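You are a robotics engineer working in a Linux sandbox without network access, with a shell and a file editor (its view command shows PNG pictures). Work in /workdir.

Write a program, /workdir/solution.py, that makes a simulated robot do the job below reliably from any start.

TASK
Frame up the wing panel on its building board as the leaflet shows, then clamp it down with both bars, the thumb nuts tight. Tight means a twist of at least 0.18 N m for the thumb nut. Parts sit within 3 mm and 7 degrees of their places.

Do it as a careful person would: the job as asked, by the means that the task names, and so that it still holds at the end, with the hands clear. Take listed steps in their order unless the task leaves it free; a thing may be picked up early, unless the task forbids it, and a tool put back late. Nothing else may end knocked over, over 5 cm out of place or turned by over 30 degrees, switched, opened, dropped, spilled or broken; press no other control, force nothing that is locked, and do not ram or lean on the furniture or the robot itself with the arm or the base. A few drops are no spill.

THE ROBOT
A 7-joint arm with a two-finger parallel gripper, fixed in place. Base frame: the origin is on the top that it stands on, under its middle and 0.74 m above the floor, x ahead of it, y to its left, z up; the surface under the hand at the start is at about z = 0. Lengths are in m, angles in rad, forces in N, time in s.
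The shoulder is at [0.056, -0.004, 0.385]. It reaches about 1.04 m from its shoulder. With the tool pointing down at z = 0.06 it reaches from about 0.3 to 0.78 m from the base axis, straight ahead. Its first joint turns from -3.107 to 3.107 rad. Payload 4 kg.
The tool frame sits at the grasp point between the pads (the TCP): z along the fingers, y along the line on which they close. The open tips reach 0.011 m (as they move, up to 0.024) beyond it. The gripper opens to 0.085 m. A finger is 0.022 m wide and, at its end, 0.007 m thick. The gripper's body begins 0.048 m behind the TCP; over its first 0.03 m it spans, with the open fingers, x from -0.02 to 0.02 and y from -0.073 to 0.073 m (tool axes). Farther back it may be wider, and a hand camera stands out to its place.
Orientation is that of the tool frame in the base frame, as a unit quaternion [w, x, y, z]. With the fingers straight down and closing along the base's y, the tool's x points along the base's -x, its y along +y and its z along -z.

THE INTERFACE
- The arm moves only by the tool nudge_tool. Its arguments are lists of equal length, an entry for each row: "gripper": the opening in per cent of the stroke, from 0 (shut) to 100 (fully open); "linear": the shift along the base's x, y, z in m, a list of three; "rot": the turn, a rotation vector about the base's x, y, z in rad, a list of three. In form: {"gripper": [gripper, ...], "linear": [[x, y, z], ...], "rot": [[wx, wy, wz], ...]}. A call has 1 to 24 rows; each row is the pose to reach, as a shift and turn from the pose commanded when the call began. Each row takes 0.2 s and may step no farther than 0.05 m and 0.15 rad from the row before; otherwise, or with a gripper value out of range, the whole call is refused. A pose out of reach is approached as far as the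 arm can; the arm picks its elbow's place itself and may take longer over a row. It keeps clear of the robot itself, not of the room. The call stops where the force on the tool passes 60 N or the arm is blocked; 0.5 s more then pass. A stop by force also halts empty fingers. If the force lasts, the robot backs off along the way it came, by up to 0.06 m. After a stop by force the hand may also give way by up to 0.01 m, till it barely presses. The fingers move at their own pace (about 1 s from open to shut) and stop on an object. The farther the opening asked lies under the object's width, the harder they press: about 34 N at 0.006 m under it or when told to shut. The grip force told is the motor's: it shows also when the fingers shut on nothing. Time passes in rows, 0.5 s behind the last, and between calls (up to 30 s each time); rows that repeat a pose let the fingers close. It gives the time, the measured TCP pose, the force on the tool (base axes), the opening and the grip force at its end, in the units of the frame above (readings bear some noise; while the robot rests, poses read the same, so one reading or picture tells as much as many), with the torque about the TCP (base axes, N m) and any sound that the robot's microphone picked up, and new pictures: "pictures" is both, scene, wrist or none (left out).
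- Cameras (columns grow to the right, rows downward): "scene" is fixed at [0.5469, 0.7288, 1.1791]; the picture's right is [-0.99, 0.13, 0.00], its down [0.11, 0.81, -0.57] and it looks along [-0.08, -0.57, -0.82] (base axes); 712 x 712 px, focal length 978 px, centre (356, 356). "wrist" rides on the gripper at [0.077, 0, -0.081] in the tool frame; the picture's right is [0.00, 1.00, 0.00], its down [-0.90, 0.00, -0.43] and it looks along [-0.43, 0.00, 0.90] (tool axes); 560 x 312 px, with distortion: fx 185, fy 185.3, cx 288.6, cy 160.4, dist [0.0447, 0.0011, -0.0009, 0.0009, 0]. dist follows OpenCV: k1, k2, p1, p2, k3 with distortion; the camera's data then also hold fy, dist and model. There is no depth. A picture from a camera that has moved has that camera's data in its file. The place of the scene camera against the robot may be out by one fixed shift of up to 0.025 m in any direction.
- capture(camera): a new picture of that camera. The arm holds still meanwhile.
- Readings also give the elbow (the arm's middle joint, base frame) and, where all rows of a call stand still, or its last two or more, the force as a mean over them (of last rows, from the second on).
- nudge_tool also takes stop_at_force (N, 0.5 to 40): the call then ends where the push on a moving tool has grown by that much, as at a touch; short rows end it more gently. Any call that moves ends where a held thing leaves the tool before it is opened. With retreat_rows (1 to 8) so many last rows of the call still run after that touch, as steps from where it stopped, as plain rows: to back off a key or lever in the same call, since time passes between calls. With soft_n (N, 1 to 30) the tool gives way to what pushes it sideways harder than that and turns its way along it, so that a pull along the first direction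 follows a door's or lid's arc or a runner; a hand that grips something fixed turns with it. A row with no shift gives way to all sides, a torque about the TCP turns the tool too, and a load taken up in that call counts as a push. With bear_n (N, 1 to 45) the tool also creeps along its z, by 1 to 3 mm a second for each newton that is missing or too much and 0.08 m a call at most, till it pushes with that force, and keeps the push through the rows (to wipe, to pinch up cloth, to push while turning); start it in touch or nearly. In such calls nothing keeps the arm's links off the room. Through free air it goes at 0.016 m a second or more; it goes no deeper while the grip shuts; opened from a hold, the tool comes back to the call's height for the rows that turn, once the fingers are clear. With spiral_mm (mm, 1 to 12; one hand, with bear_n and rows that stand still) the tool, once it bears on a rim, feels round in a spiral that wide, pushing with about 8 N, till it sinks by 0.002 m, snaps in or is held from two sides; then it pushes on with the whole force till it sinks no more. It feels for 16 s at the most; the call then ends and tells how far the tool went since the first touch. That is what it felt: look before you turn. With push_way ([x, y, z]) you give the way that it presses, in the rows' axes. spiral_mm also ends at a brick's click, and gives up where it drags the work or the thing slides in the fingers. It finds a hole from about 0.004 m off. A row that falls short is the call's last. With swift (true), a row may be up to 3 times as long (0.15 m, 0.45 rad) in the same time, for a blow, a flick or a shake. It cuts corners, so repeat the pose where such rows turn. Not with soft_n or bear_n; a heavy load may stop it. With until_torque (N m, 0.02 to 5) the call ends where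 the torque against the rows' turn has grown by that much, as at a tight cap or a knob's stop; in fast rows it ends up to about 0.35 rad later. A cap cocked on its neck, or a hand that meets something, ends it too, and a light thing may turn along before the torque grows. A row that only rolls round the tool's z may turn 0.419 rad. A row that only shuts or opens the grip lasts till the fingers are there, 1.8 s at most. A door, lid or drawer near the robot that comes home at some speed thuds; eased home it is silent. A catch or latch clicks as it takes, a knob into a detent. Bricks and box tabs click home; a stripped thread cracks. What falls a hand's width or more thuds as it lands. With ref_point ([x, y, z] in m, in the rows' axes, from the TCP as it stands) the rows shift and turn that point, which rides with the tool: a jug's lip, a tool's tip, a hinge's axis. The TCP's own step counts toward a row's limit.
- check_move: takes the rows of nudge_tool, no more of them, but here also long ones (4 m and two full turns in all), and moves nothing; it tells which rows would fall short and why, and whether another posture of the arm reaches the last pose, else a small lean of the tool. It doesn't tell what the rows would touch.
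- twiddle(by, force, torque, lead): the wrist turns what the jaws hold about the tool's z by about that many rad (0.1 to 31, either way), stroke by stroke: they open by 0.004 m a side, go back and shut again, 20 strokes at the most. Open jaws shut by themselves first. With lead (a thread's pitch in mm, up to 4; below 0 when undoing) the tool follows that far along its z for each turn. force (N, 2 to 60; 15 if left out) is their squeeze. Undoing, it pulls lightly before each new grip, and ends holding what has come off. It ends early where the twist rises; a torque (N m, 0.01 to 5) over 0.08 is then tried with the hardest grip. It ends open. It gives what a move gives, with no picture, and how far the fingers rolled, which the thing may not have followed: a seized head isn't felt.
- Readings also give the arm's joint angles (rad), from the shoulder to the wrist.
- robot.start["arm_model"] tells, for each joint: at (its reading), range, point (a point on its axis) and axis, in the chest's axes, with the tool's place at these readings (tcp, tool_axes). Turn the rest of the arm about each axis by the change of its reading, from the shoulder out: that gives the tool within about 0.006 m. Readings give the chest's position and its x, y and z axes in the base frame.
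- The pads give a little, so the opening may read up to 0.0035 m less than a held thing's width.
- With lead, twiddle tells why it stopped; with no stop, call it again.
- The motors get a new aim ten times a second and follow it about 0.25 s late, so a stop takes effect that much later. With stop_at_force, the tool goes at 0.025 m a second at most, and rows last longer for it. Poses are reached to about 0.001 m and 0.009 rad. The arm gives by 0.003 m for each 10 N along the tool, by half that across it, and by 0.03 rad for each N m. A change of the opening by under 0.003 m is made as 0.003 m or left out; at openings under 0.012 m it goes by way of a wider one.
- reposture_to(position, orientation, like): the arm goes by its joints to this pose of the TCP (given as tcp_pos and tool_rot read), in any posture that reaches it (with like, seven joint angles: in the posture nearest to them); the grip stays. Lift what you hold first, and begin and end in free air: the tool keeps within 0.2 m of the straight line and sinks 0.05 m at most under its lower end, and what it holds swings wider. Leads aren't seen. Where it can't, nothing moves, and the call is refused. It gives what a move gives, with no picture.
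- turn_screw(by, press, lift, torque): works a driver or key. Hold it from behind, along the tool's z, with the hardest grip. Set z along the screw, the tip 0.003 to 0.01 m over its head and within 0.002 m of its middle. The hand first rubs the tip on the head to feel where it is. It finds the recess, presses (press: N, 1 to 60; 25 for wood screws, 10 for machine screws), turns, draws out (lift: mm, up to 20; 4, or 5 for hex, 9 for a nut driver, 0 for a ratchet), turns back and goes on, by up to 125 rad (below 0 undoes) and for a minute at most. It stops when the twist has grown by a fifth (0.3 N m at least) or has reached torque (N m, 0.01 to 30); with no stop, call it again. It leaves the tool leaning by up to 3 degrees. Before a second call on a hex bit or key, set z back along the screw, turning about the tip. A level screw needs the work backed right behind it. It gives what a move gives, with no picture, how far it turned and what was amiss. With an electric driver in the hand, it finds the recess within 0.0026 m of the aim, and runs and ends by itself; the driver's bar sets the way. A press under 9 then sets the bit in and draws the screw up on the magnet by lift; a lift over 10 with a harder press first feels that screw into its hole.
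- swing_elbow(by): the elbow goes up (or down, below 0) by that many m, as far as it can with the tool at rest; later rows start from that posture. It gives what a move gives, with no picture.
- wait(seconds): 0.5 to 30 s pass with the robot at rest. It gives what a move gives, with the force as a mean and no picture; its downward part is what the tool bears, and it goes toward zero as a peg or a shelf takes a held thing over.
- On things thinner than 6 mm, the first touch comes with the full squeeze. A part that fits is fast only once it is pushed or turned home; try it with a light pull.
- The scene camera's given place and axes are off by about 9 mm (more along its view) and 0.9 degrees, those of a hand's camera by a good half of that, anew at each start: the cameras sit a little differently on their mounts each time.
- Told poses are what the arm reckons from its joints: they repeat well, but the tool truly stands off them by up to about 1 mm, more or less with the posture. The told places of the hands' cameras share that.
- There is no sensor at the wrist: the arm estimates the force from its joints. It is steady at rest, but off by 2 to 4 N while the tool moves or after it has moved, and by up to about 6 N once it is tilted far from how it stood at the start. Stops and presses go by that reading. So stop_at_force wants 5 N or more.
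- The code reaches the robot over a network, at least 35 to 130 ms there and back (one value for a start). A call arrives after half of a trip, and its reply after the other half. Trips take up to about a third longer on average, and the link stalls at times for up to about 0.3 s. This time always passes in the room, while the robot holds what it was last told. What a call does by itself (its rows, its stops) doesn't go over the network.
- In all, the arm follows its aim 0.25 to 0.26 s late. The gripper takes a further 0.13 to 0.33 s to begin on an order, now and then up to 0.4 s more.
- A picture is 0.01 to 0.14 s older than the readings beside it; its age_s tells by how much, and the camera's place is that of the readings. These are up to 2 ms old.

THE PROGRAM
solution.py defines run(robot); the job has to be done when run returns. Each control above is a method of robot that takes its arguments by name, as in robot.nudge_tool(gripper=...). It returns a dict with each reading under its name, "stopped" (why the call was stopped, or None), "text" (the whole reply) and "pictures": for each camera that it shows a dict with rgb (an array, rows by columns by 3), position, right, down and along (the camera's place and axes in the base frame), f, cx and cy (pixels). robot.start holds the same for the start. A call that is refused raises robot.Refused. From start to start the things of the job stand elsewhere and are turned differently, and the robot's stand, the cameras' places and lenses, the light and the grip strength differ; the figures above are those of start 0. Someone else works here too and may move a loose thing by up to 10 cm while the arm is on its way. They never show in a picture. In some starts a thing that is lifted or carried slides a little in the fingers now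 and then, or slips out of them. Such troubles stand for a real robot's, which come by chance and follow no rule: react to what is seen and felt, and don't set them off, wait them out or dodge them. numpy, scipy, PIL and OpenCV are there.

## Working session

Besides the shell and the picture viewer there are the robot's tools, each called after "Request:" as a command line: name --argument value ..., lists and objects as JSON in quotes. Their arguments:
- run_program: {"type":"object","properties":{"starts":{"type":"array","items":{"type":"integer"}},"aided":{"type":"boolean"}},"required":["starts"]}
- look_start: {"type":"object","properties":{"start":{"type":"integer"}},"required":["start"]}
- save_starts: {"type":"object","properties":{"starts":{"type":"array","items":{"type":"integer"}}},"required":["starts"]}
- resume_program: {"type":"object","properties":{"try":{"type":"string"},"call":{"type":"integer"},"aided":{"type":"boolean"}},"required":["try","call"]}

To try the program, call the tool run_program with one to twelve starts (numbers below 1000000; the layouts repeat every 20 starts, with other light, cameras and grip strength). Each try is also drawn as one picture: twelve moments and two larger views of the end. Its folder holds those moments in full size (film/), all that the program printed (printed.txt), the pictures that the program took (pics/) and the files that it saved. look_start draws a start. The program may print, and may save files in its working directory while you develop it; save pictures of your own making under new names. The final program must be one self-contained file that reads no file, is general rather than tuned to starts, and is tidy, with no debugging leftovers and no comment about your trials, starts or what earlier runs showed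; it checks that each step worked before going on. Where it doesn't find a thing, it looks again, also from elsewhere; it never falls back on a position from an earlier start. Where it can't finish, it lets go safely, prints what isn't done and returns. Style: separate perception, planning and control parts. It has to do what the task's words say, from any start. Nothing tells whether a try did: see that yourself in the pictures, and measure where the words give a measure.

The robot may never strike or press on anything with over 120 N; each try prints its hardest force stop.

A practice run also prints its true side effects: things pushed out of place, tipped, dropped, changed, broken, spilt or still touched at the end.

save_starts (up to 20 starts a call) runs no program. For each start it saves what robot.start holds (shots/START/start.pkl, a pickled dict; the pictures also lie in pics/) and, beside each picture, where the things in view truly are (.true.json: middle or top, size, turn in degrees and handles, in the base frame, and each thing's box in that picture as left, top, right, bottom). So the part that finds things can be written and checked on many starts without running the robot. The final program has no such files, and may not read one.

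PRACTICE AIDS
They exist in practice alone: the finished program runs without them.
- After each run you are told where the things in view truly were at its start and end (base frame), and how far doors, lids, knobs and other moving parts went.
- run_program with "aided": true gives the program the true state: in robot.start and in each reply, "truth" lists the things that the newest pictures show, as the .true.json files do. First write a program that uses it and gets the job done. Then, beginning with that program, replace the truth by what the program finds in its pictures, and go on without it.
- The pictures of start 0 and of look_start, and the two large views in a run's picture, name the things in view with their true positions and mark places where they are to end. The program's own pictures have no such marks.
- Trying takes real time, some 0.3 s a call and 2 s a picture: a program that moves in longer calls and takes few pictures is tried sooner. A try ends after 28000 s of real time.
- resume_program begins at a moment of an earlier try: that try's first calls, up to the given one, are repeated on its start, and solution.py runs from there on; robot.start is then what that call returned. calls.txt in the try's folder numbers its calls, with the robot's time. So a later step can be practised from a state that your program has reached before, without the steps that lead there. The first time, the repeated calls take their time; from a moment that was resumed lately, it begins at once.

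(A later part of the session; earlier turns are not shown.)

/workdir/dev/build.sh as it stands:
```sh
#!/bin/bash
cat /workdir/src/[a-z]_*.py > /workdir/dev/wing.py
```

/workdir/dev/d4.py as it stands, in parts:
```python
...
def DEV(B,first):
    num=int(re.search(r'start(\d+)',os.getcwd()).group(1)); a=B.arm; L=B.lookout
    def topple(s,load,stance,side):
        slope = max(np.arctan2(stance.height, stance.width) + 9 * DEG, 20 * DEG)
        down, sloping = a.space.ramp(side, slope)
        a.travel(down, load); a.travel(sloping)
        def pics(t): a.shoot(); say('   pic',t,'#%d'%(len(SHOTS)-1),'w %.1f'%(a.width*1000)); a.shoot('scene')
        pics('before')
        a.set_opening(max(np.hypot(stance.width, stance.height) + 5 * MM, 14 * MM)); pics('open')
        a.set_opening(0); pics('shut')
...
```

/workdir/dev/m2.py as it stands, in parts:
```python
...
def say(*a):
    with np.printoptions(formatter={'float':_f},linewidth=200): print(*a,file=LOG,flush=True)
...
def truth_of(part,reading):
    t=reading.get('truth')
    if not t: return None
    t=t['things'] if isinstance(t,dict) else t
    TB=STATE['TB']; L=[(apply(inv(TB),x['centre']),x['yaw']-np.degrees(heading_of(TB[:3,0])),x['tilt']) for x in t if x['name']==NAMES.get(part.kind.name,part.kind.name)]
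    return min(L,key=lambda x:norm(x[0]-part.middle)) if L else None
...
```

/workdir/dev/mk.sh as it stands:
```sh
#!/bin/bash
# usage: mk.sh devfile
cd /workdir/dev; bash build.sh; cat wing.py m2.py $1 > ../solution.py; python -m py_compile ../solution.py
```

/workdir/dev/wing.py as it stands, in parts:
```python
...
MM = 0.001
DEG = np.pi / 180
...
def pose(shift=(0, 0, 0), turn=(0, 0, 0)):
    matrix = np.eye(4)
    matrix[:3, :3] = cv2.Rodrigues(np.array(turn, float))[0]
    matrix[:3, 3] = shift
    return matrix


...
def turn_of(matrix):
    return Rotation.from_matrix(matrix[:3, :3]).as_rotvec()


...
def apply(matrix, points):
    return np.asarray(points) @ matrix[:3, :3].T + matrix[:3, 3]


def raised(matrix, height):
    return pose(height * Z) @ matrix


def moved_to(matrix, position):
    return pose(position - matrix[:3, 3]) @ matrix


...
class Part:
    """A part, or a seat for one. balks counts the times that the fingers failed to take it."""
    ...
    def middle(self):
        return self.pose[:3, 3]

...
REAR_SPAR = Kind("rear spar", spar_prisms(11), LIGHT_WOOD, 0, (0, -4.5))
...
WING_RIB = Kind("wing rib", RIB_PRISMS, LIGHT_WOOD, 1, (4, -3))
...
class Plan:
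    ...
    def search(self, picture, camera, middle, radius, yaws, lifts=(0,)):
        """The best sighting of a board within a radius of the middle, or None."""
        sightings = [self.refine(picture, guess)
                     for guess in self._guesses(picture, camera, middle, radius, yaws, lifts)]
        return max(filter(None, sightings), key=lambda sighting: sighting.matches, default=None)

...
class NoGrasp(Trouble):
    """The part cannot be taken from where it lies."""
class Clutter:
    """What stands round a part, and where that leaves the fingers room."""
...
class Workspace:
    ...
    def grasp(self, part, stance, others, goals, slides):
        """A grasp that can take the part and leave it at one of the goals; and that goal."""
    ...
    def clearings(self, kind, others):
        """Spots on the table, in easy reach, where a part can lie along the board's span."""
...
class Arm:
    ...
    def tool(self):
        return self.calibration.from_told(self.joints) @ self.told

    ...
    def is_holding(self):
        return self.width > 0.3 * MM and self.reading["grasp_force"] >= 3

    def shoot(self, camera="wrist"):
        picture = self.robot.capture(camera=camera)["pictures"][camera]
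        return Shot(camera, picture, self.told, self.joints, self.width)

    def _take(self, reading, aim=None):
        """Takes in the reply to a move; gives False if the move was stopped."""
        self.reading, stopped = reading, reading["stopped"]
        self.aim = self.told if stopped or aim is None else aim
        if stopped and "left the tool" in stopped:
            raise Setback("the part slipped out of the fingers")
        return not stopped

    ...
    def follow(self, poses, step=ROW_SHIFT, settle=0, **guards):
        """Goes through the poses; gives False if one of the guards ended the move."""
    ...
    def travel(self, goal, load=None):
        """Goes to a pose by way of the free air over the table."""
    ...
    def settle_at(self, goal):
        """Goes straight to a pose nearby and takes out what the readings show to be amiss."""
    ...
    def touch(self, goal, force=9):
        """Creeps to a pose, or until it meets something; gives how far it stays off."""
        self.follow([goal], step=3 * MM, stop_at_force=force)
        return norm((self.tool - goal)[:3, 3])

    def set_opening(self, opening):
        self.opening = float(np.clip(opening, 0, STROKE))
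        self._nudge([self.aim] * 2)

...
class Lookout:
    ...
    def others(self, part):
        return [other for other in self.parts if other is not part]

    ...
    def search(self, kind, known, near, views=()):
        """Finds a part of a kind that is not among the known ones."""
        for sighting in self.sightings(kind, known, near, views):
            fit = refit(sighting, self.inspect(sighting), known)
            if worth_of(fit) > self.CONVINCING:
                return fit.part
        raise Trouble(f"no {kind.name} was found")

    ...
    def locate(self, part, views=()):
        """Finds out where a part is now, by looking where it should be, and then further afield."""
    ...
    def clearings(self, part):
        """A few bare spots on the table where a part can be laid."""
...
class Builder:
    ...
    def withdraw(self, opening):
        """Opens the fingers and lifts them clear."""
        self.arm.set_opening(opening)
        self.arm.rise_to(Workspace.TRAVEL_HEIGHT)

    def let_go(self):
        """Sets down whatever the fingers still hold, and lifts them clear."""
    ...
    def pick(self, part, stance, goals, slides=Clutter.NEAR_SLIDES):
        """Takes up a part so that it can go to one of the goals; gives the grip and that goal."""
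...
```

```bash
cd /workdir/dev; cat > d5.py <<'E'
RESUME=None
def DEV(B,first):
    num=int(re.search(r'start(\d+)',os.getcwd()).group(1)); a=B.arm; L=B.lookout
    kind=REAR_SPAR if num%4==3 else WING_RIB
    STATE['tag']=0
    part=[p for p in L.parts if p.kind is kind][0]
    spot=L.clearings(part)[0]; level=pose(spot+28*MM*Z)
    V=[(0,1.5),(0,99),(1.5,1.5),(1.5,4.5),(1.5,99),(3,1.5),(3,4.5),(3,99)]
    V=V[num%8:]+V[:num%8]; V=V+V[:4]
    def rel():
        a.shoot(); t=truth_of(Part(kind,a.tool),STATE['cap'])
        return ' [%.1f %.1f %.1f t%.0f w%.1f]'%(*apply(inv(a.tool),t[0])*1000,t[2],a.width*1000) if t else ' [-]'
    for it in range(20):
        if not V: break
        try:
            st=part.stance
            if st is kind.upright:
                roll=pose(turn=(50 if num%2 else -50)*DEG*kind.axis)
                grip,goal=B.pick(part,kind.upright,[level@pose(turn=(kind.along*np.pi/2+y)*Z)@roll for y in (0,np.pi)])
                a.travel(goal@grip,Part(kind,inv(grip))); B.withdraw(kind.width+0.02); part.pose=moved_to(goal,np.r_[goal[:2,3],0.005])
                L.locate(part); continue
            goals=[pose(spot,(kind.along*np.pi/2+y)*Z)@pose(1.5*MM*Z,-turn_of(st.turn)) for y in (0,np.pi)]
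            g,goal=a.space.grasp(part,st,L.others(part),goals,Clutter.NEAR_SLIDES)
            press,under=V.pop(0)
            a.opening=round(g.bite.opening,3); a.travel(raised(g.pick,0.02)); a.settle_at(raised(g.pick,0.015))
            a.touch(raised(g.pick,-0.007),6); z0=a.tool[2,3]*1000; f0=a.reading['force'][2]
            if press: a.follow([raised(a.tool,-press*MM)],settle=1)
            z1=a.tool[2,3]*1000; f1=a.reading['force'][2]
            a.set_opening(max(g.bite.width-under*MM,0)); r=a.reading
            msg='TRIAL p %.1f u %.1f | z %.1f f %.1f | z %.1f f %.1f | gf %.0f fz %.1f'%(press,under,z0,f0,z1,f1,r['grasp_force'],r['force'][2])+rel()
            try:
                stage='slow'; a.follow([raised(g.pick,0.012)],step=3*MM,settle=2); msg+=rel()
                stage='wait'; a._take(a.robot.wait(seconds=3),a.aim); msg+=rel()
                stage='fast'; a.follow([raised(g.pick,0.12)],settle=1); msg+=rel()
                stage='side'; a.follow([pose((0,0.0,0.12))@g.pick@pose(turn=0.5*X),raised(g.pick,0.12)],settle=1); msg+=rel()
                stage='back'; a.follow([raised(goal@g.grip,0.02)],settle=1); a.touch(goal@g.grip,6); stage='OK'; part.pose=goal
            except Setback: pass
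            say(msg,stage); B.withdraw(0.03); L.locate(part)
        except Setback: B.let_go(); L.locate(part)
        except NoGrasp:
            say('NOGRASP, next part'); B.seated.append(part); rest=[p for p in L.parts if p.kind is kind and p not in B.seated]
            if not rest: return
            part=rest[0]; spot=L.clearings(part)[0]; level=pose(spot+28*MM*Z)
        except Trouble as e: say('GAVEUP',repr(e)); return
E
bash mk.sh d5.py && echo built
```

```text
built
```

Request:
run_program --starts '[0,3,5,6]' --aided true

```text
start 0: the program ran to its end; ended at 590 s after 387 calls; force stops 0; side effects: none; picture: runs/026_start0/film.png
truly, at the start (base frame, m): leading edge strip middle [0.496, -0.086, 0.017], turned -135.0 degrees; main spar middle [0.501, -0.114, 0.02], turned -135.0 degrees; rear spar middle [0.517, -0.129, 0.018], turned -135.0 degrees; top stringer middle [0.544, -0.134, 0.016], turned -135.0 degrees; trailing edge strip middle [0.565, -0.155, 0.016], turned -135.0 degrees; root rib middle [0.627, 0.214, 0.018], turned -135.0 degrees; root rib middle [0.589, 0.176, 0.018], turned -135.0 degrees; wing rib middle [0.646, 0.233, 0.018], turned -135.0 degrees; wing rib middle [0.608, 0.195, 0.018], turned -135.0 degrees; wing rib middle [0.57, 0.157, 0.018], turned -135.0 degrees; wing rib middle [0.225, -0.188, 0.018], turned -135.0 degrees; wing rib middle [0.206, -0.207, 0.018], turned -135.0 degrees; wing rib middle [0.187, -0.226, 0.018], turned -135.0 degrees; wing rib middle [0.168, -0.246, 0.018], turned -135.0 degrees; wing rib middle [0.149, -0.265, 0.018], turned -135.0 degrees; wing tip block middle [0.311, -0.3, 0.017], turned -135.0 degrees
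truly, at the end (base frame, m): leading edge strip middle [0.496, -0.086, 0.017], turned -135.0 degrees; main spar middle [0.501, -0.114, 0.02], turned -135.0 degrees; rear spar middle [0.517, -0.129, 0.018], turned -135.0 degrees; top stringer middle [0.544, -0.134, 0.016], turned -135.0 degrees; trailing edge strip middle [0.565, -0.155, 0.016], turned -135.0 degrees; root rib middle [0.627, 0.214, 0.018], turned -135.0 degrees; root rib middle [0.589, 0.176, 0.018], turned -135.0 degrees; wing rib middle [0.646, 0.233, 0.018], turned -135.0 degrees; wing rib middle [0.608, 0.195, 0.018], turned -135.0 degrees; wing rib middle [0.57, 0.157, 0.018], turned -135.0 degrees; wing rib middle [0.225, -0.188, 0.018], turned -135.0 degrees; wing rib middle [0.206, -0.207, 0.018], turned -135.0 degrees; wing rib middle [0.187, -0.226, 0.018], turned -135.0 degrees; wing rib middle [0.168, -0.246, 0.018], turned -135.0 degrees; wing rib middle [0.222, -0.385, 0.002], turned -53.0 degrees; wing tip block middle [0.311, -0.3, 0.017], turned -135.0 degrees

start 3: the program ran to its end; ended at 636 s after 434 calls; force stops 0; side effects: none; picture: runs/026_start3/film.png
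truly, at the start (base frame, m): leading edge strip middle [0.412, 0.19, 0.017], turned -90.0 degrees; main spar middle [0.435, 0.174, 0.02], turned -90.0 degrees; rear spar middle [0.457, 0.174, 0.018], turned -90.0 degrees; top stringer middle [0.479, 0.19, 0.016], turned -90.0 degrees; trailing edge strip middle [0.509, 0.19, 0.016], turned -90.0 degrees; root rib middle [0.292, 0.495, 0.018], turned -90.0 degrees; root rib middle [0.292, 0.441, 0.018], turned -90.0 degrees; wing rib middle [0.292, 0.522, 0.018], turned -90.0 degrees; wing rib middle [0.292, 0.468, 0.018], turned -90.0 degrees; wing rib middle [0.292, 0.414, 0.018], turned -90.0 degrees; wing rib middle [0.292, -0.074, 0.018], turned -90.0 degrees; wing rib middle [0.292, -0.101, 0.018], turned -90.0 degrees; wing rib middle [0.292, -0.128, 0.018], turned -90.0 degrees; wing rib middle [0.292, -0.155, 0.018], turned -90.0 degrees; wing rib middle [0.292, -0.182, 0.018], turned -90.0 degrees; wing tip block middle [0.431, -0.102, 0.017], turned -90.0 degrees
truly, at the end (base frame, m): leading edge strip middle [0.412, 0.19, 0.017], turned -90.0 degrees; main spar middle [0.435, 0.174, 0.02], turned -90.0 degrees; rear spar middle [0.127, 0.465, 0.002], turned -90.0 degrees; top stringer middle [0.479, 0.19, 0.016], turned -90.0 degrees; trailing edge strip middle [0.509, 0.19, 0.016], turned -90.0 degrees; root rib middle [0.292, 0.495, 0.018], turned -90.0 degrees; root rib middle [0.292, 0.441, 0.018], turned -90.0 degrees; wing rib middle [0.292, 0.522, 0.018], turned -90.0 degrees; wing rib middle [0.292, 0.468, 0.018], turned -90.0 degrees; wing rib middle [0.292, 0.414, 0.018], turned -90.0 degrees; wing rib middle [0.292, -0.074, 0.018], turned -90.0 degrees; wing rib middle [0.292,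 -0.101, 0.018], turned -90.0 degrees; wing rib middle [0.292, -0.128, 0.018], turned -90.0 degrees; wing rib middle [0.292, -0.155, 0.018], turned -90.0 degrees; wing rib middle [0.292, -0.182, 0.018], turned -90.0 degrees; wing tip block middle [0.431, -0.102, 0.017], turned -90.0 degrees

start 5: the program ran to its end; ended at 460 s after 303 calls; force stops 0; side effects: none; picture: runs/026_start5/film.png
truly, at the start (base frame, m): leading edge strip middle [0.532, -0.051, 0.017], turned -135.0 degrees; main spar middle [0.537, -0.078, 0.02], turned -135.0 degrees; rear spar middle [0.552, -0.094, 0.018], turned -135.0 degrees; top stringer middle [0.579, -0.098, 0.016], turned -135.0 degrees; trailing edge strip middle [0.6, -0.119, 0.016], turned -135.0 degrees; root rib middle [0.663, 0.25, 0.018], turned -135.0 degrees; root rib middle [0.625, 0.211, 0.018], turned -135.0 degrees; wing rib middle [0.682, 0.269, 0.018], turned -135.0 degrees; wing rib middle [0.644, 0.23, 0.018], turned -135.0 degrees; wing rib middle [0.605, 0.192, 0.018], turned -135.0 degrees; wing rib middle [0.26, -0.153, 0.018], turned -135.0 degrees; wing rib middle [0.241, -0.172, 0.018], turned -135.0 degrees; wing rib middle [0.222, -0.191, 0.018], turned -135.0 degrees; wing rib middle [0.203, -0.21, 0.018], turned -135.0 degrees; wing rib middle [0.184, -0.229, 0.018], turned -135.0 degrees; wing tip block middle [0.334, -0.277, 0.017], turned -135.0 degrees
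truly, at the end (base frame, m): leading edge strip middle [0.532, -0.051, 0.017], turned -135.0 degrees; main spar middle [0.537, -0.078, 0.02], turned -135.0 degrees; rear spar middle [0.552, -0.094, 0.018], turned -135.0 degrees; top stringer middle [0.579, -0.098, 0.016], turned -135.0 degrees; trailing edge strip middle [0.6, -0.119, 0.016], turned -135.0 degrees; root rib middle [0.663, 0.25, 0.018], turned -135.0 degrees; root rib middle [0.625, 0.211, 0.018], turned -135.0 degrees; wing rib middle [0.429, 0.263, 0.002], turned -40.0 degrees; wing rib middle [0.644, 0.23, 0.018], turned -135.0 degrees; wing rib middle [0.605, 0.192, 0.018], turned -135.0 degrees; wing rib middle [0.26, -0.153, 0.018], turned -135.0 degrees; wing rib middle [0.241, -0.172, 0.018], turned -135.0 degrees; wing rib middle [0.222, -0.191, 0.018], turned -135.0 degrees; wing rib middle [0.203, -0.21, 0.018], turned -135.0 degrees; wing rib middle [0.184, -0.229, 0.018], turned -135.0 degrees; wing tip block middle [0.334, -0.277, 0.017], turned -135.0 degrees

start 6: the program ran to its end; ended at 651 s after 431 calls; force stops 0; side effects: none; picture: runs/026_start6/film.png
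truly, at the start (base frame, m): leading edge strip middle [0.567, -0.015, 0.017], turned -135.0 degrees; main spar middle [0.572, -0.043, 0.02], turned -135.0 degrees; rear spar middle [0.588, -0.059, 0.018], turned -135.0 degrees; top stringer middle [0.614, -0.063, 0.016], turned -135.0 degrees; trailing edge strip middle [0.636, -0.084, 0.016], turned -135.0 degrees; root rib middle [0.698, 0.285, 0.018], turned -135.0 degrees; root rib middle [0.66, 0.247, 0.018], turned -135.0 degrees; wing rib middle [0.717, 0.304, 0.018], turned -135.0 degrees; wing rib middle [0.679, 0.266, 0.018], turned -135.0 degrees; wing rib middle [0.641, 0.228, 0.018], turned -135.0 degrees; wing rib middle [0.296, -0.117, 0.018], turned -135.0 degrees; wing rib middle [0.277, -0.137, 0.018], turned -135.0 degrees; wing rib middle [0.258, -0.156, 0.018], turned -135.0 degrees; wing rib middle [0.239, -0.175, 0.018], turned -135.0 degrees; wing rib middle [0.219, -0.194, 0.018], turned -135.0 degrees; wing tip block middle [0.382, -0.229, 0.017], turned -135.0 degrees
truly, at the end (base frame, m): leading edge strip middle [0.567, -0.015, 0.017], turned -135.0 degrees; main spar middle [0.572, -0.043, 0.02], turned -135.0 degrees; rear spar middle [0.588, -0.059, 0.018], turned -135.0 degrees; top stringer middle [0.614, -0.063, 0.016], turned -135.0 degrees; trailing edge strip middle [0.636, -0.084, 0.016], turned -135.0 degrees; root rib middle [0.698, 0.285, 0.018], turned -135.0 degrees; root rib middle [0.66, 0.247, 0.018], turned -135.0 degrees; wing rib middle [0.298, 0.378, 0.002], turned -148.0 degrees; wing rib middle [0.679, 0.266, 0.018], turned -135.0 degrees; wing rib middle [0.641, 0.228, 0.018], turned -135.0 degrees; wing rib middle [0.296, -0.117, 0.018], turned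 -135.0 degrees; wing rib middle [0.277, -0.137, 0.018], turned -135.0 degrees; wing rib middle [0.258, -0.156, 0.018], turned -135.0 degrees; wing rib middle [0.239, -0.175, 0.018], turned -135.0 degrees; wing rib middle [0.219, -0.194, 0.018], turned -135.0 degrees; wing tip block middle [0.382, -0.229, 0.017], turned -135.0 degrees
```

```bash
cd /workdir/dev; for s in 0 3 5 6; do echo == $s; grep  "TRIAL\|GAVE\|NOGR" ../runs/026_start$s/log.txt | cut -c7-230 ; done
```

```text
== 0
p 0.0 u 1.5 | z 23.4 f -1.0 | z 23.4 f -1.0 | gf 7 fz 1.0 [-13.0 0.4 22.1 t90 w19.2] slow
p 0.0 u 99.0 | z 23.4 f -0.2 | z 23.4 f -0.2 | gf 34 fz 0.9 [-8.7 0.6 22.0 t90 w19.2] [-9.2 0.9 22.8 t90 w19.2] [-10.8 3.7 32.7 t90 w0.0] fast
p 1.5 u 1.5 | z 23.1 f -0.3 | z 23.5 f 1.2 | gf 4 fz 2.6 [-12.9 -0.1 22.1 t90 w19.2] slow
p 1.5 u 4.5 | z 23.4 f 0.4 | z 23.4 f 2.1 | gf 22 fz 4.4 [-6.0 0.6 22.0 t90 w19.2] slow
p 1.5 u 99.0 | z 23.4 f -0.1 | z 23.4 f 1.8 | gf 34 fz 6.4 [-3.4 0.1 21.9 t90 w18.7] [-3.0 0.6 22.9 t90 w18.7] [-2.9 0.7 22.8 t90 w18.7] [-3.0 0.7 22.8 t90 w18.7] side
p 3.0 u 1.5 | z 28.6 f -0.2 | z 28.5 f 5.6 | gf 2 fz 6.8 [2.7 1.6 24.7 t98 w18.0] [3.4 -0.3 35.1 t98 w17.3] [3.4 -0.3 35.0 t98 w17.3] [-2.6 0.4 143.3 t98 w17.3] [-3.4 -0.1 142.8 t98 w17.3] OK
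p 3.0 u 4.5 | z 28.6 f 0.6 | z 28.5 f 6.6 | gf 1 fz 6.2 [3.5 1.8 23.6 t105 w14.7] [2.6 1.5 34.2 t97 w14.5] [2.7 1.6 34.2 t97 w14.5] [-3.1 2.1 142.2 t97 w14.5] [-3.6 1.6 142.6 t97 w14.5] OK
p 3.0 u 99.0 | z 28.4 f 0.0 | z 28.3 f 6.1 | gf 24 fz 4.6 [3.5 4.6 25.3 t90 w0.0] slow
p 0.0 u 1.5 | z 23.3 f 0.3 | z 23.3 f 0.3 | gf 7 fz 1.3 [12.7 -0.5 22.0 t90 w19.2] slow
p 0.0 u 99.0 | z 28.1 f -0.8 | z 28.1 f -0.8 | gf 27 fz -1.1 [3.8 -0.1 26.3 t90 w0.0] [3.0 -0.5 33.3 t90 w0.0] [3.1 -0.5 33.2 t90 w0.0] [3.0 -0.2 141.7 t90 w0.0] [2.9 -0.5 141.7 t90 w0.0] OK
p 1.5 u 1.5 | z 28.1 f -1.0 | z 28.0 f 2.7 | gf 0 fz 0.8 [3.6 -0.3 24.7 t90 w17.3] [3.8 0.2 33.9 t90 w17.3] [3.8 0.2 33.9 t90 w17.3] [3.0 0.2 142.0 t90 w17.3] [3.4 0.6 142.1 t90 w17.3] OK
p 1.5 u 4.5 | z 28.3 f -0.1 | z 28.2 f 1.6 | gf 0 fz -1.5 [3.7 -0.2 25.1 t90 w14.0] [3.7 -0.7 33.5 t90 w14.0] [3.7 -0.7 33.4 t90 w14.0] [4.5 -1.1 141.7 t90 w14.0] [3.8 -0.3 141.5 t90 w14.0] OK
== 3
p 1.5 u 4.5 | z 23.6 f -0.2 | z 23.6 f 1.5 | gf 19 fz 4.3 [-5.6 -0.1 21.9 t90 w10.8] [-5.4 -0.3 23.2 t89 w10.8] [-5.3 -0.3 23.1 t89 w10.8] [-5.9 -0.3 22.7 t89 w10.8] [-5.1 0.1 22.7 t90 w10.8] OK
p 1.5 u 99.0 | z 23.6 f 0.5 | z 23.6 f 1.9 | gf 37 fz 3.7 [-5.5 -0.1 21.8 t90 w10.8] [-5.0 -0.5 23.4 t90 w10.8] [-5.0 -0.5 23.3 t90 w10.8] [-5.0 -0.2 23.2 t90 w10.8] [-5.3 -0.2 22.9 t91 w10.8] OK
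p 3.0 u 1.5 | z 23.6 f -0.1 | z 23.5 f 5.7 | gf 8 fz 5.8 [-7.1 -0.0 21.6 t90 w10.8] [-6.4 0.5 24.0 t90 w10.8] [-6.3 0.5 23.9 t90 w10.8] [-6.3 0.1 23.1 t90 w10.8] [-6.3 0.1 23.7 t90 w10.8] OK
p 3.0 u 4.5 | z 23.5 f 0.7 | z 23.4 f 6.2 | gf 20 fz 5.9 [-7.0 0.4 21.9 t90 w10.8] [-5.7 0.3 22.8 t90 w10.8] [-5.6 0.3 22.6 t90 w10.8] [-6.6 0.0 23.5 t90 w10.8] [-6.2 0.1 23.1 t90 w10.8] OK
p 3.0 u 99.0 | z 23.6 f 1.4 | z 23.6 f 7.0 | gf 37 fz 7.3 [-6.3 0.3 21.7 t90 w10.8] [-6.3 -0.4 23.1 t90 w10.8] [-6.2 -0.4 23.1 t90 w10.8] [-6.0 -0.5 23.0 t90 w10.8] [-6.1 -0.6 23.4 t90 w10.8] OK
p 0.0 u 1.5 | z 23.7 f 1.2 | z 23.7 f 1.2 | gf 6 fz 0.9 [-4.6 0.1 21.9 t90 w10.8] [-4.9 -0.1 23.4 t90 w10.8] [-4.9 -0.1 23.4 t90 w10.8] [-5.2 -0.0 23.2 t90 w10.8] [-5.2 -0.3 23.4 t90 w10.8] OK
p 0.0 u 99.0 | z 23.7 f 0.2 | z 23.7 f 0.2 | gf 37 fz 0.3 [-5.7 0.2 21.9 t90 w10.8] [-5.6 -0.4 22.4 t90 w10.8] [-5.6 -0.3 23.2 t90 w10.8] [-6.0 0.6 23.1 t90 w10.8] [-5.9 0.6 22.9 t90 w10.8] OK
p 1.5 u 1.5 | z 23.5 f 0.8 | z 23.5 f 2.9 | gf 6 fz 4.8 [-7.4 -0.1 21.7 t90 w10.8] [-6.1 -0.1 22.9 t90 w10.8] [-6.1 -0.1 22.9 t90 w10.8] [-6.8 0.1 23.3 t90 w10.8] [-6.1 0.2 23.4 t90 w10.8] OK
p 1.5 u 4.5 | z 23.6 f -0.1 | z 23.6 f 1.7 | gf 20 fz 3.9 [-6.8 0.1 21.8 t90 w10.8] [-6.8 0.2 22.9 t90 w10.8] [-6.7 0.2 22.8 t90 w10.8] [-6.4 -0.4 23.4 t90 w10.8] [-6.7 0.4 23.0 t90 w10.8] OK
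p 1.5 u 99.0 | z 23.8 f 0.0 | z 23.6 f 3.5 | gf 37 fz 3.7 [-6.4 -0.2 21.9 t90 w10.8] [-5.5 0.1 22.6 t90 w10.8] [-5.4 0.1 22.6 t90 w10.8] [-6.2 0.1 22.9 t90 w10.8] [-6.1 -0.4 23.0 t90 w10.8] OK
p 3.0 u 1.5 | z 23.6 f 1.3 | z 23.5 f 7.1 | gf 7 fz 6.0 [-7.0 0.0 21.8 t90 w10.8] [-6.0 0.2 23.0 t90 w10.8] [-6.0 0.2 22.9 t90 w10.8] [-5.5 0.1 23.3 t91 w10.8] [-5.8 0.2 23.5 t90 w10.8] OK
p 3.0 u 4.5 | z 23.6 f 0.3 | z 23.5 f 6.0 | gf 21 fz 6.3 [-7.6 -0.6 22.0 t90 w10.8] [-6.5 -0.1 22.7 t90 w10.8] [-6.4 -0.1 22.7 t90 w10.8] [-6.4 -0.3 23.6 t90 w10.8] [-6.1 0.2 23.3 t90 w10.8] OK
== 5
p 3.0 u 1.5 | z 22.8 f 2.8 | z 22.8 f 9.2 | gf 8 fz 10.7 [8.1 0.6 21.2 t90 w19.1] slow
p 3.0 u 4.5 | z 22.9 f 1.4 | z 22.8 f 7.1 | gf 22 fz 9.9 [11.8 -0.7 21.5 t90 w19.1] [11.6 -0.5 21.3 t90 w19.1] [11.6 -0.5 21.3 t90 w19.1] [11.7 -0.5 22.3 t90 w19.1] [11.8 0.4 22.0 t90 w19.1] OK
p 3.0 u 99.0 | z 22.7 f 3.1 | z 22.7 f 9.1 | gf 38 fz 9.0 [11.7 -0.4 21.4 t90 w19.1] slow
p 0.0 u 1.5 | z 22.9 f 3.2 | z 22.9 f 3.2 | gf 7 fz 4.6 [9.0 0.3 21.4 t90 w19.1] slow
p 0.0 u 99.0 | z 22.8 f 3.7 | z 22.8 f 3.7 | gf 38 fz 4.0 [12.6 -0.1 22.1 t90 w19.1] slow
p 1.5 u 1.5 | z 22.8 f 2.2 | z 22.8 f 3.8 | gf 4 fz 5.2 [12.5 -0.2 21.4 t90 w19.1] slow
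p 1.5 u 4.5 | z 22.9 f 1.8 | z 22.9 f 3.5 | gf 22 fz 6.3 [12.6 -0.7 21.5 t90 w19.1] [12.1 -0.7 22.5 t90 w19.1] [10.0 9.8 32.8 t90 w15.2] fast
p 1.5 u 99.0 | z 22.7 f 1.7 | z 22.7 f 3.4 | gf 38 fz 6.8 [18.2 0.6 21.7 t90 w18.7] [18.1 0.2 21.6 t90 w18.7] [18.1 0.2 21.5 t90 w18.7] [18.3 0.1 21.6 t90 w18.7] [18.4 0.1 21.7 t90 w18.7] back
p 3.0 u 1.5 | z 22.9 f 2.3 | z 22.8 f 7.9 | gf 8 fz 10.2 [6.9 0.4 21.4 t90 w19.1] slow
p 3.0 u 4.5 | z 22.6 f 2.9 | z 22.6 f 8.3 | gf 22 fz 10.0 [11.3 0.4 21.7 t90 w19.1] [11.0 0.2 21.5 t90 w19.1] [11.1 0.2 21.3 t90 w19.1] [11.3 0.9 21.4 t90 w19.1] [11.0 0.5 21.3 t90 w19.1] OK
p 3.0 u 99.0 | z 22.9 f 2.6 | z 22.8 f 8.6 | gf 36 fz 11.1 [9.8 0.6 21.6 t90 w19.1] [9.7 0.7 21.6 t90 w19.1] [9.8 0.8 21.5 t90 w19.1] [9.7 0.4 21.8 t90 w19.1] [9.8 0.7 21.2 t90 w19.1] back
p 0.0 u 1.5 | z 22.9 f 2.7 | z 22.9 f 2.7 | gf 5 fz 3.4 [12.6 0.6 21.6 t90 w19.1] slow
== 6
p 3.0 u 4.5 | z 23.2 f 1.7 | z 23.1 f 7.6 | gf 20 fz 9.6 [12.4 -0.1 21.9 t90 w19.2] [12.9 0.3 23.0 t90 w19.2] [12.9 0.3 22.9 t90 w19.2] [12.4 0.9 23.4 t90 w19.2] side
p 3.0 u 99.0 | z 23.1 f 0.8 | z 23.0 f 7.0 | gf 33 fz 8.0 [-13.3 -0.4 21.7 t90 w19.2] [-12.7 -0.1 21.4 t90 w19.2] [-12.6 -0.2 21.4 t90 w19.2] [-12.8 -0.3 21.5 t90 w19.2] [-13.0 -0.0 22.1 t90 w19.2] OK
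p 0.0 u 1.5 | z 23.0 f 0.9 | z 23.0 f 0.9 | gf 5 fz 2.0 [-5.6 -1.0 21.7 t90 w19.2] slow
p 0.0 u 99.0 | z 23.1 f 2.7 | z 23.1 f 2.7 | gf 33 fz 4.3 [-12.9 -0.7 22.2 t90 w19.2] slow
p 1.5 u 1.5 | z 22.9 f 1.0 | z 22.8 f 3.1 | gf 6 fz 4.8 [-12.7 -0.8 21.7 t90 w19.2] slow
p 1.5 u 4.5 | z 23.1 f 2.0 | z 23.1 f 4.3 | gf 22 fz 6.2 [-21.6 -0.6 22.3 t90 w19.2] [-21.5 -0.4 22.7 t90 w18.9] [-21.9 0.4 23.6 t90 w18.9] [-21.6 -0.3 23.1 t90 w18.9] [-20.9 0.4 23.9 t89 w18.9] OK
p 1.5 u 99.0 | z 23.2 f 2.5 | z 23.1 f 4.7 | gf 33 fz 6.7 [-12.1 -0.2 21.6 t90 w19.2] [-12.9 -0.4 22.2 t90 w19.2] [-12.9 -0.4 22.2 t90 w19.2] [-12.7 -0.6 21.5 t90 w19.2] [-12.4 -0.9 21.4 t90 w19.2] OK
p 3.0 u 1.5 | z 23.0 f 2.1 | z 22.9 f 7.9 | gf 7 fz 8.5 [-12.6 -0.7 21.6 t90 w19.2] slow
p 3.0 u 4.5 | z 23.3 f 1.9 | z 23.1 f 7.8 | gf 19 fz 10.0 [-12.9 -0.8 21.6 t90 w19.2] [-12.7 -1.2 23.1 t90 w18.9] [-7.9 -5.0 33.1 t90 w11.8] fast
p 3.0 u 99.0 | z 23.1 f 1.3 | z 23.0 f 7.3 | gf 33 fz 8.3 [-12.7 -1.0 21.5 t90 w19.2] [-12.4 -0.7 22.6 t90 w18.9] [-12.4 -0.7 22.6 t90 w18.9] fast
p 0.0 u 1.5 | z 23.1 f 1.0 | z 23.1 f 1.0 | gf 9 fz 2.3 [-5.7 -0.1 21.7 t90 w19.2] slow
p 0.0 u 99.0 | z 23.1 f 2.3 | z 23.1 f 2.3 | gf 33 fz 1.6 [-12.7 -0.2 21.8 t90 w19.2] [-12.2 -1.2 23.1 t91 w18.9] [-12.1 -1.2 23.0 t91 w18.9] [-12.2 -21.4 105.3 t154 w16.6] side
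 Trouble('no wing rib was found')
```

```bash
cd /workdir/dev; cat > d5.py <<'E'
RESUME=None
def DEV(B,first):
    num=int(re.search(r'start(\d+)',os.getcwd()).group(1)); a=B.arm; L=B.lookout
    kind=WING_RIB
    STATE['tag']=0
    part=[p for p in L.parts if p.kind is kind][0]
    spot=L.clearings(part)[0]; level=pose(spot+28*MM*Z)
    V=[(y,u) for u in (99,4.5) for y in (-13,-17,-21,-27,3,9,14)]
    k=(num*5)%len(V); V=V[k:]+V[:k]; V=V+V[:4]
    def rel():
        a.shoot(); t=truth_of(Part(kind,a.tool),STATE['cap'])
        return ' [%.1f %.1f t%.0f w%.1f]'%(*(apply(inv(a.tool),t[0])*1000)[[0,2]]*(sg,1),t[2],a.width*1000) if t else ' [-]'
    for it in range(26):
        if not V: break
        try:
            st=part.stance
            if st is kind.upright:
                roll=pose(turn=(50 if num%2 else -50)*DEG*kind.axis)
                grip,goal=B.pick(part,kind.upright,[level@pose(turn=(kind.along*np.pi/2+y)*Z)@roll for y in (0,np.pi)])
                a.travel(goal@grip,Part(kind,inv(grip))); B.withdraw(kind.width+0.02); part.pose=moved_to(goal,np.r_[goal[:2,3],0.005])
                L.locate(part); continue
            if part.middle[2]>0.003: raise NoGrasp('high')
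            goals=[pose(spot,(kind.along*np.pi/2+y)*Z)@pose(1.5*MM*Z,-turn_of(st.turn)) for y in (0,np.pi)]
            g,goal=a.space.grasp(part,st,L.others(part),goals,(0,))
            y0,under=V.pop(0)
            grip=pose((y0*MM-g.grip[1,3])*Y)@g.grip; pick=part.pose@grip; sg=-np.sign(grip[1,0])
            a.opening=0.028; a.travel(raised(pick,0.012))
            a.touch(raised(pick,-0.007),6)
            a.follow([raised(a.tool,-3*MM)],settle=1)
            a.set_opening(max(0.019-under*MM,0)); r=a.reading
            msg='TRIAL y %3d u %4.1f gf %2.0f'%(y0,under,r['grasp_force'])+rel()
            if r['grasp_force']<3 or a.width<0.01: say(msg,'MISS'); B.withdraw(0.03); L.locate(part); continue
            try:
                up=raised(pick,0.012)
                stage='slow'; a.follow([up],step=3*MM,settle=2); msg+=rel()
                stage='shake'; a.follow([raised(up,0.02),up,pose(0.02*X)@up,pose(0.02*Y)@up,up]*2,settle=1); msg+=rel()
                stage='side'; a.follow([raised(up,0.04)@pose(turn=0.7*X),raised(up,0.04)@pose(turn=-0.7*X),up],settle=1)
                stage='wait'; a._take(a.robot.wait(seconds=5),a.aim); a.follow([raised(goal@grip,0.002)],settle=1); stage='OK'; part.pose=goal
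            except Setback: pass
            say(msg,stage); B.withdraw(0.03); L.locate(part)
        except Setback: B.let_go(); L.locate(part)
        except NoGrasp:
            say('NOGRASP, next part'); B.seated.append(part); rest=[p for p in L.parts if p.kind is kind and p not in B.seated]
            if not rest: return
            part=rest[0]; spot=L.clearings(part)[0]; level=pose(spot+28*MM*Z)
        except Trouble as e: say('GAVEUP',repr(e)); return
E
bash mk.sh d5.py && echo built
```

```text
built
```

Request:
run_program --starts '[0,1,4,5,6,10]' --aided true

```text
start 0: the program ran to its end; ended at 836 s after 480 calls; force stops 0; side effects: none; picture: runs/027_start0/film.png
truly, at the start (base frame, m): leading edge strip middle [0.496, -0.086, 0.017], turned -135.0 degrees; main spar middle [0.501, -0.114, 0.02], turned -135.0 degrees; rear spar middle [0.517, -0.129, 0.018], turned -135.0 degrees; top stringer middle [0.544, -0.134, 0.016], turned -135.0 degrees; trailing edge strip middle [0.565, -0.155, 0.016], turned -135.0 degrees; root rib middle [0.627, 0.214, 0.018], turned -135.0 degrees; root rib middle [0.589, 0.176, 0.018], turned -135.0 degrees; wing rib middle [0.646, 0.233, 0.018], turned -135.0 degrees; wing rib middle [0.608, 0.195, 0.018], turned -135.0 degrees; wing rib middle [0.57, 0.157, 0.018], turned -135.0 degrees; wing rib middle [0.225, -0.188, 0.018], turned -135.0 degrees; wing rib middle [0.206, -0.207, 0.018], turned -135.0 degrees; wing rib middle [0.187, -0.226, 0.018], turned -135.0 degrees; wing rib middle [0.168, -0.246, 0.018], turned -135.0 degrees; wing rib middle [0.149, -0.265, 0.018], turned -135.0 degrees; wing tip block middle [0.311, -0.3, 0.017], turned -135.0 degrees
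truly, at the end (base frame, m): leading edge strip middle [0.496, -0.086, 0.017], turned -135.0 degrees; main spar middle [0.501, -0.114, 0.02], turned -135.0 degrees; rear spar middle [0.517, -0.129, 0.018], turned -135.0 degrees; top stringer middle [0.544, -0.134, 0.016], turned -135.0 degrees; trailing edge strip middle [0.565, -0.155, 0.016], turned -135.0 degrees; root rib middle [0.627, 0.214, 0.018], turned -135.0 degrees; root rib middle [0.589, 0.176, 0.018], turned -135.0 degrees; wing rib middle [0.183, -0.38, 0.004], turned 51.0 degrees; wing rib middle [0.186, -0.414, 0.002], turned -71.0 degrees; wing rib middle [0.57, 0.157, 0.018], turned -135.0 degrees; wing rib middle [0.439, 0.202, 0.002], turned -67.0 degrees; wing rib middle [0.206, -0.207, 0.018], turned -135.0 degrees; wing rib middle [0.187, -0.226, 0.018], turned -135.0 degrees; wing rib middle [0.168, -0.246, 0.018], turned -135.0 degrees; wing tip block middle [0.311, -0.3, 0.017], turned -135.0 degrees; clamp bar middle [0.701, 0.126, 0.016], turned -45.0 degrees

start 1: the program ran to its end; ended at 744 s after 444 calls; force stops 0; side effects: none; picture: runs/027_start1/film.png
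truly, at the start (base frame, m): leading edge strip middle [0.496, -0.086, 0.017], turned -135.0 degrees; main spar middle [0.501, -0.114, 0.02], turned -135.0 degrees; rear spar middle [0.517, -0.129, 0.018], turned -135.0 degrees; top stringer middle [0.544, -0.134, 0.016], turned -135.0 degrees; trailing edge strip middle [0.565, -0.155, 0.016], turned -135.0 degrees; root rib middle [0.627, 0.214, 0.018], turned -135.0 degrees; root rib middle [0.589, 0.176, 0.018], turned -135.0 degrees; wing rib middle [0.646, 0.233, 0.018], turned -135.0 degrees; wing rib middle [0.608, 0.195, 0.018], turned -135.0 degrees; wing rib middle [0.57, 0.157, 0.018], turned -135.0 degrees; wing rib middle [0.225, -0.188, 0.018], turned -135.0 degrees; wing rib middle [0.206, -0.207, 0.018], turned -135.0 degrees; wing rib middle [0.187, -0.226, 0.018], turned -135.0 degrees; wing rib middle [0.168, -0.246, 0.018], turned -135.0 degrees; wing rib middle [0.149, -0.265, 0.018], turned -135.0 degrees; wing tip block middle [0.311, -0.3, 0.017], turned -135.0 degrees
truly, at the end (base frame, m): leading edge strip middle [0.496, -0.086, 0.017], turned -135.0 degrees; main spar middle [0.501, -0.114, 0.02], turned -135.0 degrees; rear spar middle [0.517, -0.129, 0.018], turned -135.0 degrees; top stringer middle [0.544, -0.134, 0.016], turned -135.0 degrees; trailing edge strip middle [0.565, -0.155, 0.016], turned -135.0 degrees; root rib middle [0.627, 0.214, 0.018], turned -135.0 degrees; root rib middle [0.589, 0.176, 0.018], turned -135.0 degrees; wing rib middle [0.196, -0.319, 0.002], turned 168.0 degrees; wing rib middle [0.608, 0.195, 0.018], turned -135.0 degrees; wing rib middle [0.57, 0.157, 0.018], turned -135.0 degrees; wing rib middle [0.225, -0.188, 0.018], turned -135.0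 degrees; wing rib middle [0.206, -0.207, 0.018], turned -135.0 degrees; wing rib middle [0.187, -0.226, 0.018], turned -135.0 degrees; wing rib middle [0.168, -0.246, 0.018], turned -135.0 degrees; wing rib middle [0.213, -0.417, 0.002], turned -64.0 degrees; wing tip block middle [0.311, -0.3, 0.017], turned -135.0 degrees

start 4: the program ran to its end; ended at 777 s after 424 calls; force stops 0; side effects: none; picture: runs/027_start4/film.png
truly, at the start (base frame, m): leading edge strip middle [0.492, -0.091, 0.017], turned -135.0 degrees; main spar middle [0.501, -0.114, 0.02], turned -135.0 degrees; rear spar middle [0.517, -0.129, 0.018], turned -135.0 degrees; top stringer middle [0.544, -0.134, 0.016], turned -135.0 degrees; trailing edge strip middle [0.565, -0.155, 0.016], turned -135.0 degrees; root rib middle [0.627, 0.214, 0.018], turned -135.0 degrees; root rib middle [0.589, 0.176, 0.018], turned -135.0 degrees; wing rib middle [0.646, 0.233, 0.018], turned -135.0 degrees; wing rib middle [0.608, 0.195, 0.018], turned -135.0 degrees; wing rib middle [0.57, 0.157, 0.018], turned -135.0 degrees; wing rib middle [0.225, -0.188, 0.018], turned -135.0 degrees; wing rib middle [0.206, -0.207, 0.018], turned -135.0 degrees; wing rib middle [0.187, -0.226, 0.018], turned -135.0 degrees; wing rib middle [0.168, -0.246, 0.018], turned -135.0 degrees; wing rib middle [0.149, -0.265, 0.018], turned -135.0 degrees; wing tip block middle [0.312, -0.3, 0.017], turned -133.0 degrees
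truly, at the end (base frame, m): leading edge strip middle [0.492, -0.091, 0.017], turned -135.0 degrees; main spar middle [0.501, -0.114, 0.02], turned -135.0 degrees; rear spar middle [0.517, -0.129, 0.018], turned -135.0 degrees; top stringer middle [0.544, -0.134, 0.016], turned -135.0 degrees; trailing edge strip middle [0.565, -0.155, 0.016], turned -135.0 degrees; root rib middle [0.589, 0.176, 0.018], turned -135.0 degrees; wing rib middle [0.215, -0.424, 0.002], turned -57.0 degrees; wing rib middle [0.608, 0.195, 0.018], turned -135.0 degrees; wing rib middle [0.57, 0.157, 0.018], turned -135.0 degrees; wing rib middle [0.225, -0.188, 0.018], turned -135.0 degrees; wing rib middle [0.206, -0.207, 0.018], turned -135.0 degrees; wing rib middle [0.187, -0.226, 0.018], turned -135.0 degrees; wing rib middle [0.168, -0.246, 0.018], turned -135.0 degrees; wing rib middle [0.149, -0.265, 0.018], turned -135.0 degrees; wing tip block middle [0.312, -0.3, 0.017], turned -133.0 degrees; clamp bar middle [0.701, 0.126, 0.016], turned -45.0 degrees

start 5: the program ran to its end; ended at 848 s after 497 calls; force stops 0; side effects: none; picture: runs/027_start5/film.png
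truly, at the start (base frame, m): leading edge strip middle [0.532, -0.051, 0.017], turned -135.0 degrees; main spar middle [0.537, -0.078, 0.02], turned -135.0 degrees; rear spar middle [0.552, -0.094, 0.018], turned -135.0 degrees; top stringer middle [0.579, -0.098, 0.016], turned -135.0 degrees; trailing edge strip middle [0.6, -0.119, 0.016], turned -135.0 degrees; root rib middle [0.663, 0.25, 0.018], turned -135.0 degrees; root rib middle [0.625, 0.211, 0.018], turned -135.0 degrees; wing rib middle [0.682, 0.269, 0.018], turned -135.0 degrees; wing rib middle [0.644, 0.23, 0.018], turned -135.0 degrees; wing rib middle [0.605, 0.192, 0.018], turned -135.0 degrees; wing rib middle [0.26, -0.153, 0.018], turned -135.0 degrees; wing rib middle [0.241, -0.172, 0.018], turned -135.0 degrees; wing rib middle [0.222, -0.191, 0.018], turned -135.0 degrees; wing rib middle [0.203, -0.21, 0.018], turned -135.0 degrees; wing rib middle [0.184, -0.229, 0.018], turned -135.0 degrees; wing tip block middle [0.334, -0.277, 0.017], turned -135.0 degrees
truly, at the end (base frame, m): leading edge strip middle [0.532, -0.051, 0.017], turned -135.0 degrees; main spar middle [0.537, -0.078, 0.02], turned -135.0 degrees; rear spar middle [0.552, -0.094, 0.018], turned -135.0 degrees; top stringer middle [0.579, -0.098, 0.016], turned -135.0 degrees; trailing edge strip middle [0.6, -0.119, 0.016], turned -135.0 degrees; root rib middle [0.663, 0.25, 0.018], turned -135.0 degrees; root rib middle [0.625, 0.211, 0.018], turned -135.0 degrees; wing rib middle [0.375, 0.27, 0.002], turned 42.0 degrees; wing rib middle [0.644, 0.23, 0.018], turned -135.0 degrees; wing rib middle [0.605, 0.192, 0.018], turned -135.0 degrees; wing rib middle [0.26, -0.153, 0.018], turned -135.0 degrees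; wing rib middle [0.241, -0.172, 0.018], turned -135.0 degrees; wing rib middle [0.222, -0.191, 0.018], turned -135.0 degrees; wing rib middle [0.203, -0.21, 0.018], turned -135.0 degrees; wing rib middle [0.184, -0.229, 0.018], turned -135.0 degrees; wing tip block middle [0.334, -0.277, 0.017], turned -135.0 degrees

start 6: the program ran to its end; ended at 750 s after 433 calls; force stops 0; side effects: none; picture: runs/027_start6/film.png
truly, at the start (base frame, m): leading edge strip middle [0.567, -0.015, 0.017], turned -135.0 degrees; main spar middle [0.572, -0.043, 0.02], turned -135.0 degrees; rear spar middle [0.588, -0.059, 0.018], turned -135.0 degrees; top stringer middle [0.614, -0.063, 0.016], turned -135.0 degrees; trailing edge strip middle [0.636, -0.084, 0.016], turned -135.0 degrees; root rib middle [0.698, 0.285, 0.018], turned -135.0 degrees; root rib middle [0.66, 0.247, 0.018], turned -135.0 degrees; wing rib middle [0.717, 0.304, 0.018], turned -135.0 degrees; wing rib middle [0.679, 0.266, 0.018], turned -135.0 degrees; wing rib middle [0.641, 0.228, 0.018], turned -135.0 degrees; wing rib middle [0.296, -0.117, 0.018], turned -135.0 degrees; wing rib middle [0.277, -0.137, 0.018], turned -135.0 degrees; wing rib middle [0.258, -0.156, 0.018], turned -135.0 degrees; wing rib middle [0.239, -0.175, 0.018], turned -135.0 degrees; wing rib middle [0.219, -0.194, 0.018], turned -135.0 degrees; wing tip block middle [0.382, -0.229, 0.017], turned -135.0 degrees
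truly, at the end (base frame, m): leading edge strip middle [0.567, -0.015, 0.017], turned -135.0 degrees; main spar middle [0.572, -0.043, 0.02], turned -135.0 degrees; rear spar middle [0.588, -0.059, 0.018], turned -135.0 degrees; top stringer middle [0.614, -0.063, 0.016], turned -135.0 degrees; trailing edge strip middle [0.636, -0.084, 0.016], turned -135.0 degrees; root rib middle [0.698, 0.285, 0.018], turned -135.0 degrees; root rib middle [0.66, 0.247, 0.018], turned -135.0 degrees; wing rib middle [0.461, 0.242, 0.002], turned -35.0 degrees; wing rib middle [0.679, 0.266, 0.018], turned -135.0 degrees; wing rib middle [0.412, 0.272, 0.002], turned 25.0 degrees; wing rib middle [0.219, -0.194, 0.018], turned -135.0 degrees; wing tip block middle [0.382, -0.229, 0.017], turned -135.0 degrees; clamp bar middle [0.772, 0.197, 0.016], turned -45.0 degrees; clamp bar middle [0.802, 0.169, 0.016], turned -47.0 degrees; thumb nut middle [0.289, -0.342, 0.007], turned -53.0 degrees; wing leaflet middle [0.733, -0.141, 0.143], turned -133.0 degrees

start 10: the program ran to its end; ended at 681 s after 424 calls; force stops 0; side effects: none; picture: runs/027_start10/film.png
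truly, at the start (base frame, m): leading edge strip middle [0.567, -0.015, 0.017], turned -135.0 degrees; main spar middle [0.572, -0.043, 0.02], turned -135.0 degrees; rear spar middle [0.588, -0.059, 0.018], turned -135.0 degrees; top stringer middle [0.614, -0.063, 0.016], turned -135.0 degrees; trailing edge strip middle [0.636, -0.084, 0.016], turned -135.0 degrees; root rib middle [0.698, 0.285, 0.018], turned -135.0 degrees; root rib middle [0.66, 0.247, 0.018], turned -135.0 degrees; wing rib middle [0.717, 0.304, 0.018], turned -135.0 degrees; wing rib middle [0.679, 0.266, 0.018], turned -135.0 degrees; wing rib middle [0.641, 0.228, 0.018], turned -135.0 degrees; wing rib middle [0.296, -0.117, 0.018], turned -135.0 degrees; wing rib middle [0.277, -0.137, 0.018], turned -135.0 degrees; wing rib middle [0.258, -0.156, 0.018], turned -135.0 degrees; wing rib middle [0.239, -0.175, 0.018], turned -135.0 degrees; wing rib middle [0.219, -0.194, 0.018], turned -135.0 degrees; wing tip block middle [0.382, -0.229, 0.017], turned -135.0 degrees
truly, at the end (base frame, m): leading edge strip middle [0.567, -0.015, 0.017], turned -135.0 degrees; main spar middle [0.572, -0.043, 0.02], turned -135.0 degrees; rear spar middle [0.588, -0.059, 0.018], turned -135.0 degrees; top stringer middle [0.614, -0.063, 0.016], turned -135.0 degrees; trailing edge strip middle [0.636, -0.084, 0.016], turned -135.0 degrees; root rib middle [0.698, 0.285, 0.018], turned -135.0 degrees; root rib middle [0.66, 0.247, 0.018], turned -135.0 degrees; wing rib middle [0.413, 0.281, 0.002], turned -63.0 degrees; wing rib middle [0.679, 0.266, 0.018], turned -135.0 degrees; wing rib middle [0.641, 0.228, 0.018], turned -135.0 degrees; wing rib middle [0.296, -0.117, 0.018], turned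 -135.0 degrees; wing rib middle [0.277, -0.137, 0.018], turned -135.0 degrees; wing rib middle [0.258, -0.156, 0.018], turned -135.0 degrees; wing rib middle [0.239, -0.175, 0.018], turned -135.0 degrees; wing rib middle [0.219, -0.194, 0.018], turned -135.0 degrees; wing tip block middle [0.382, -0.229, 0.017], turned -135.0 degrees
```

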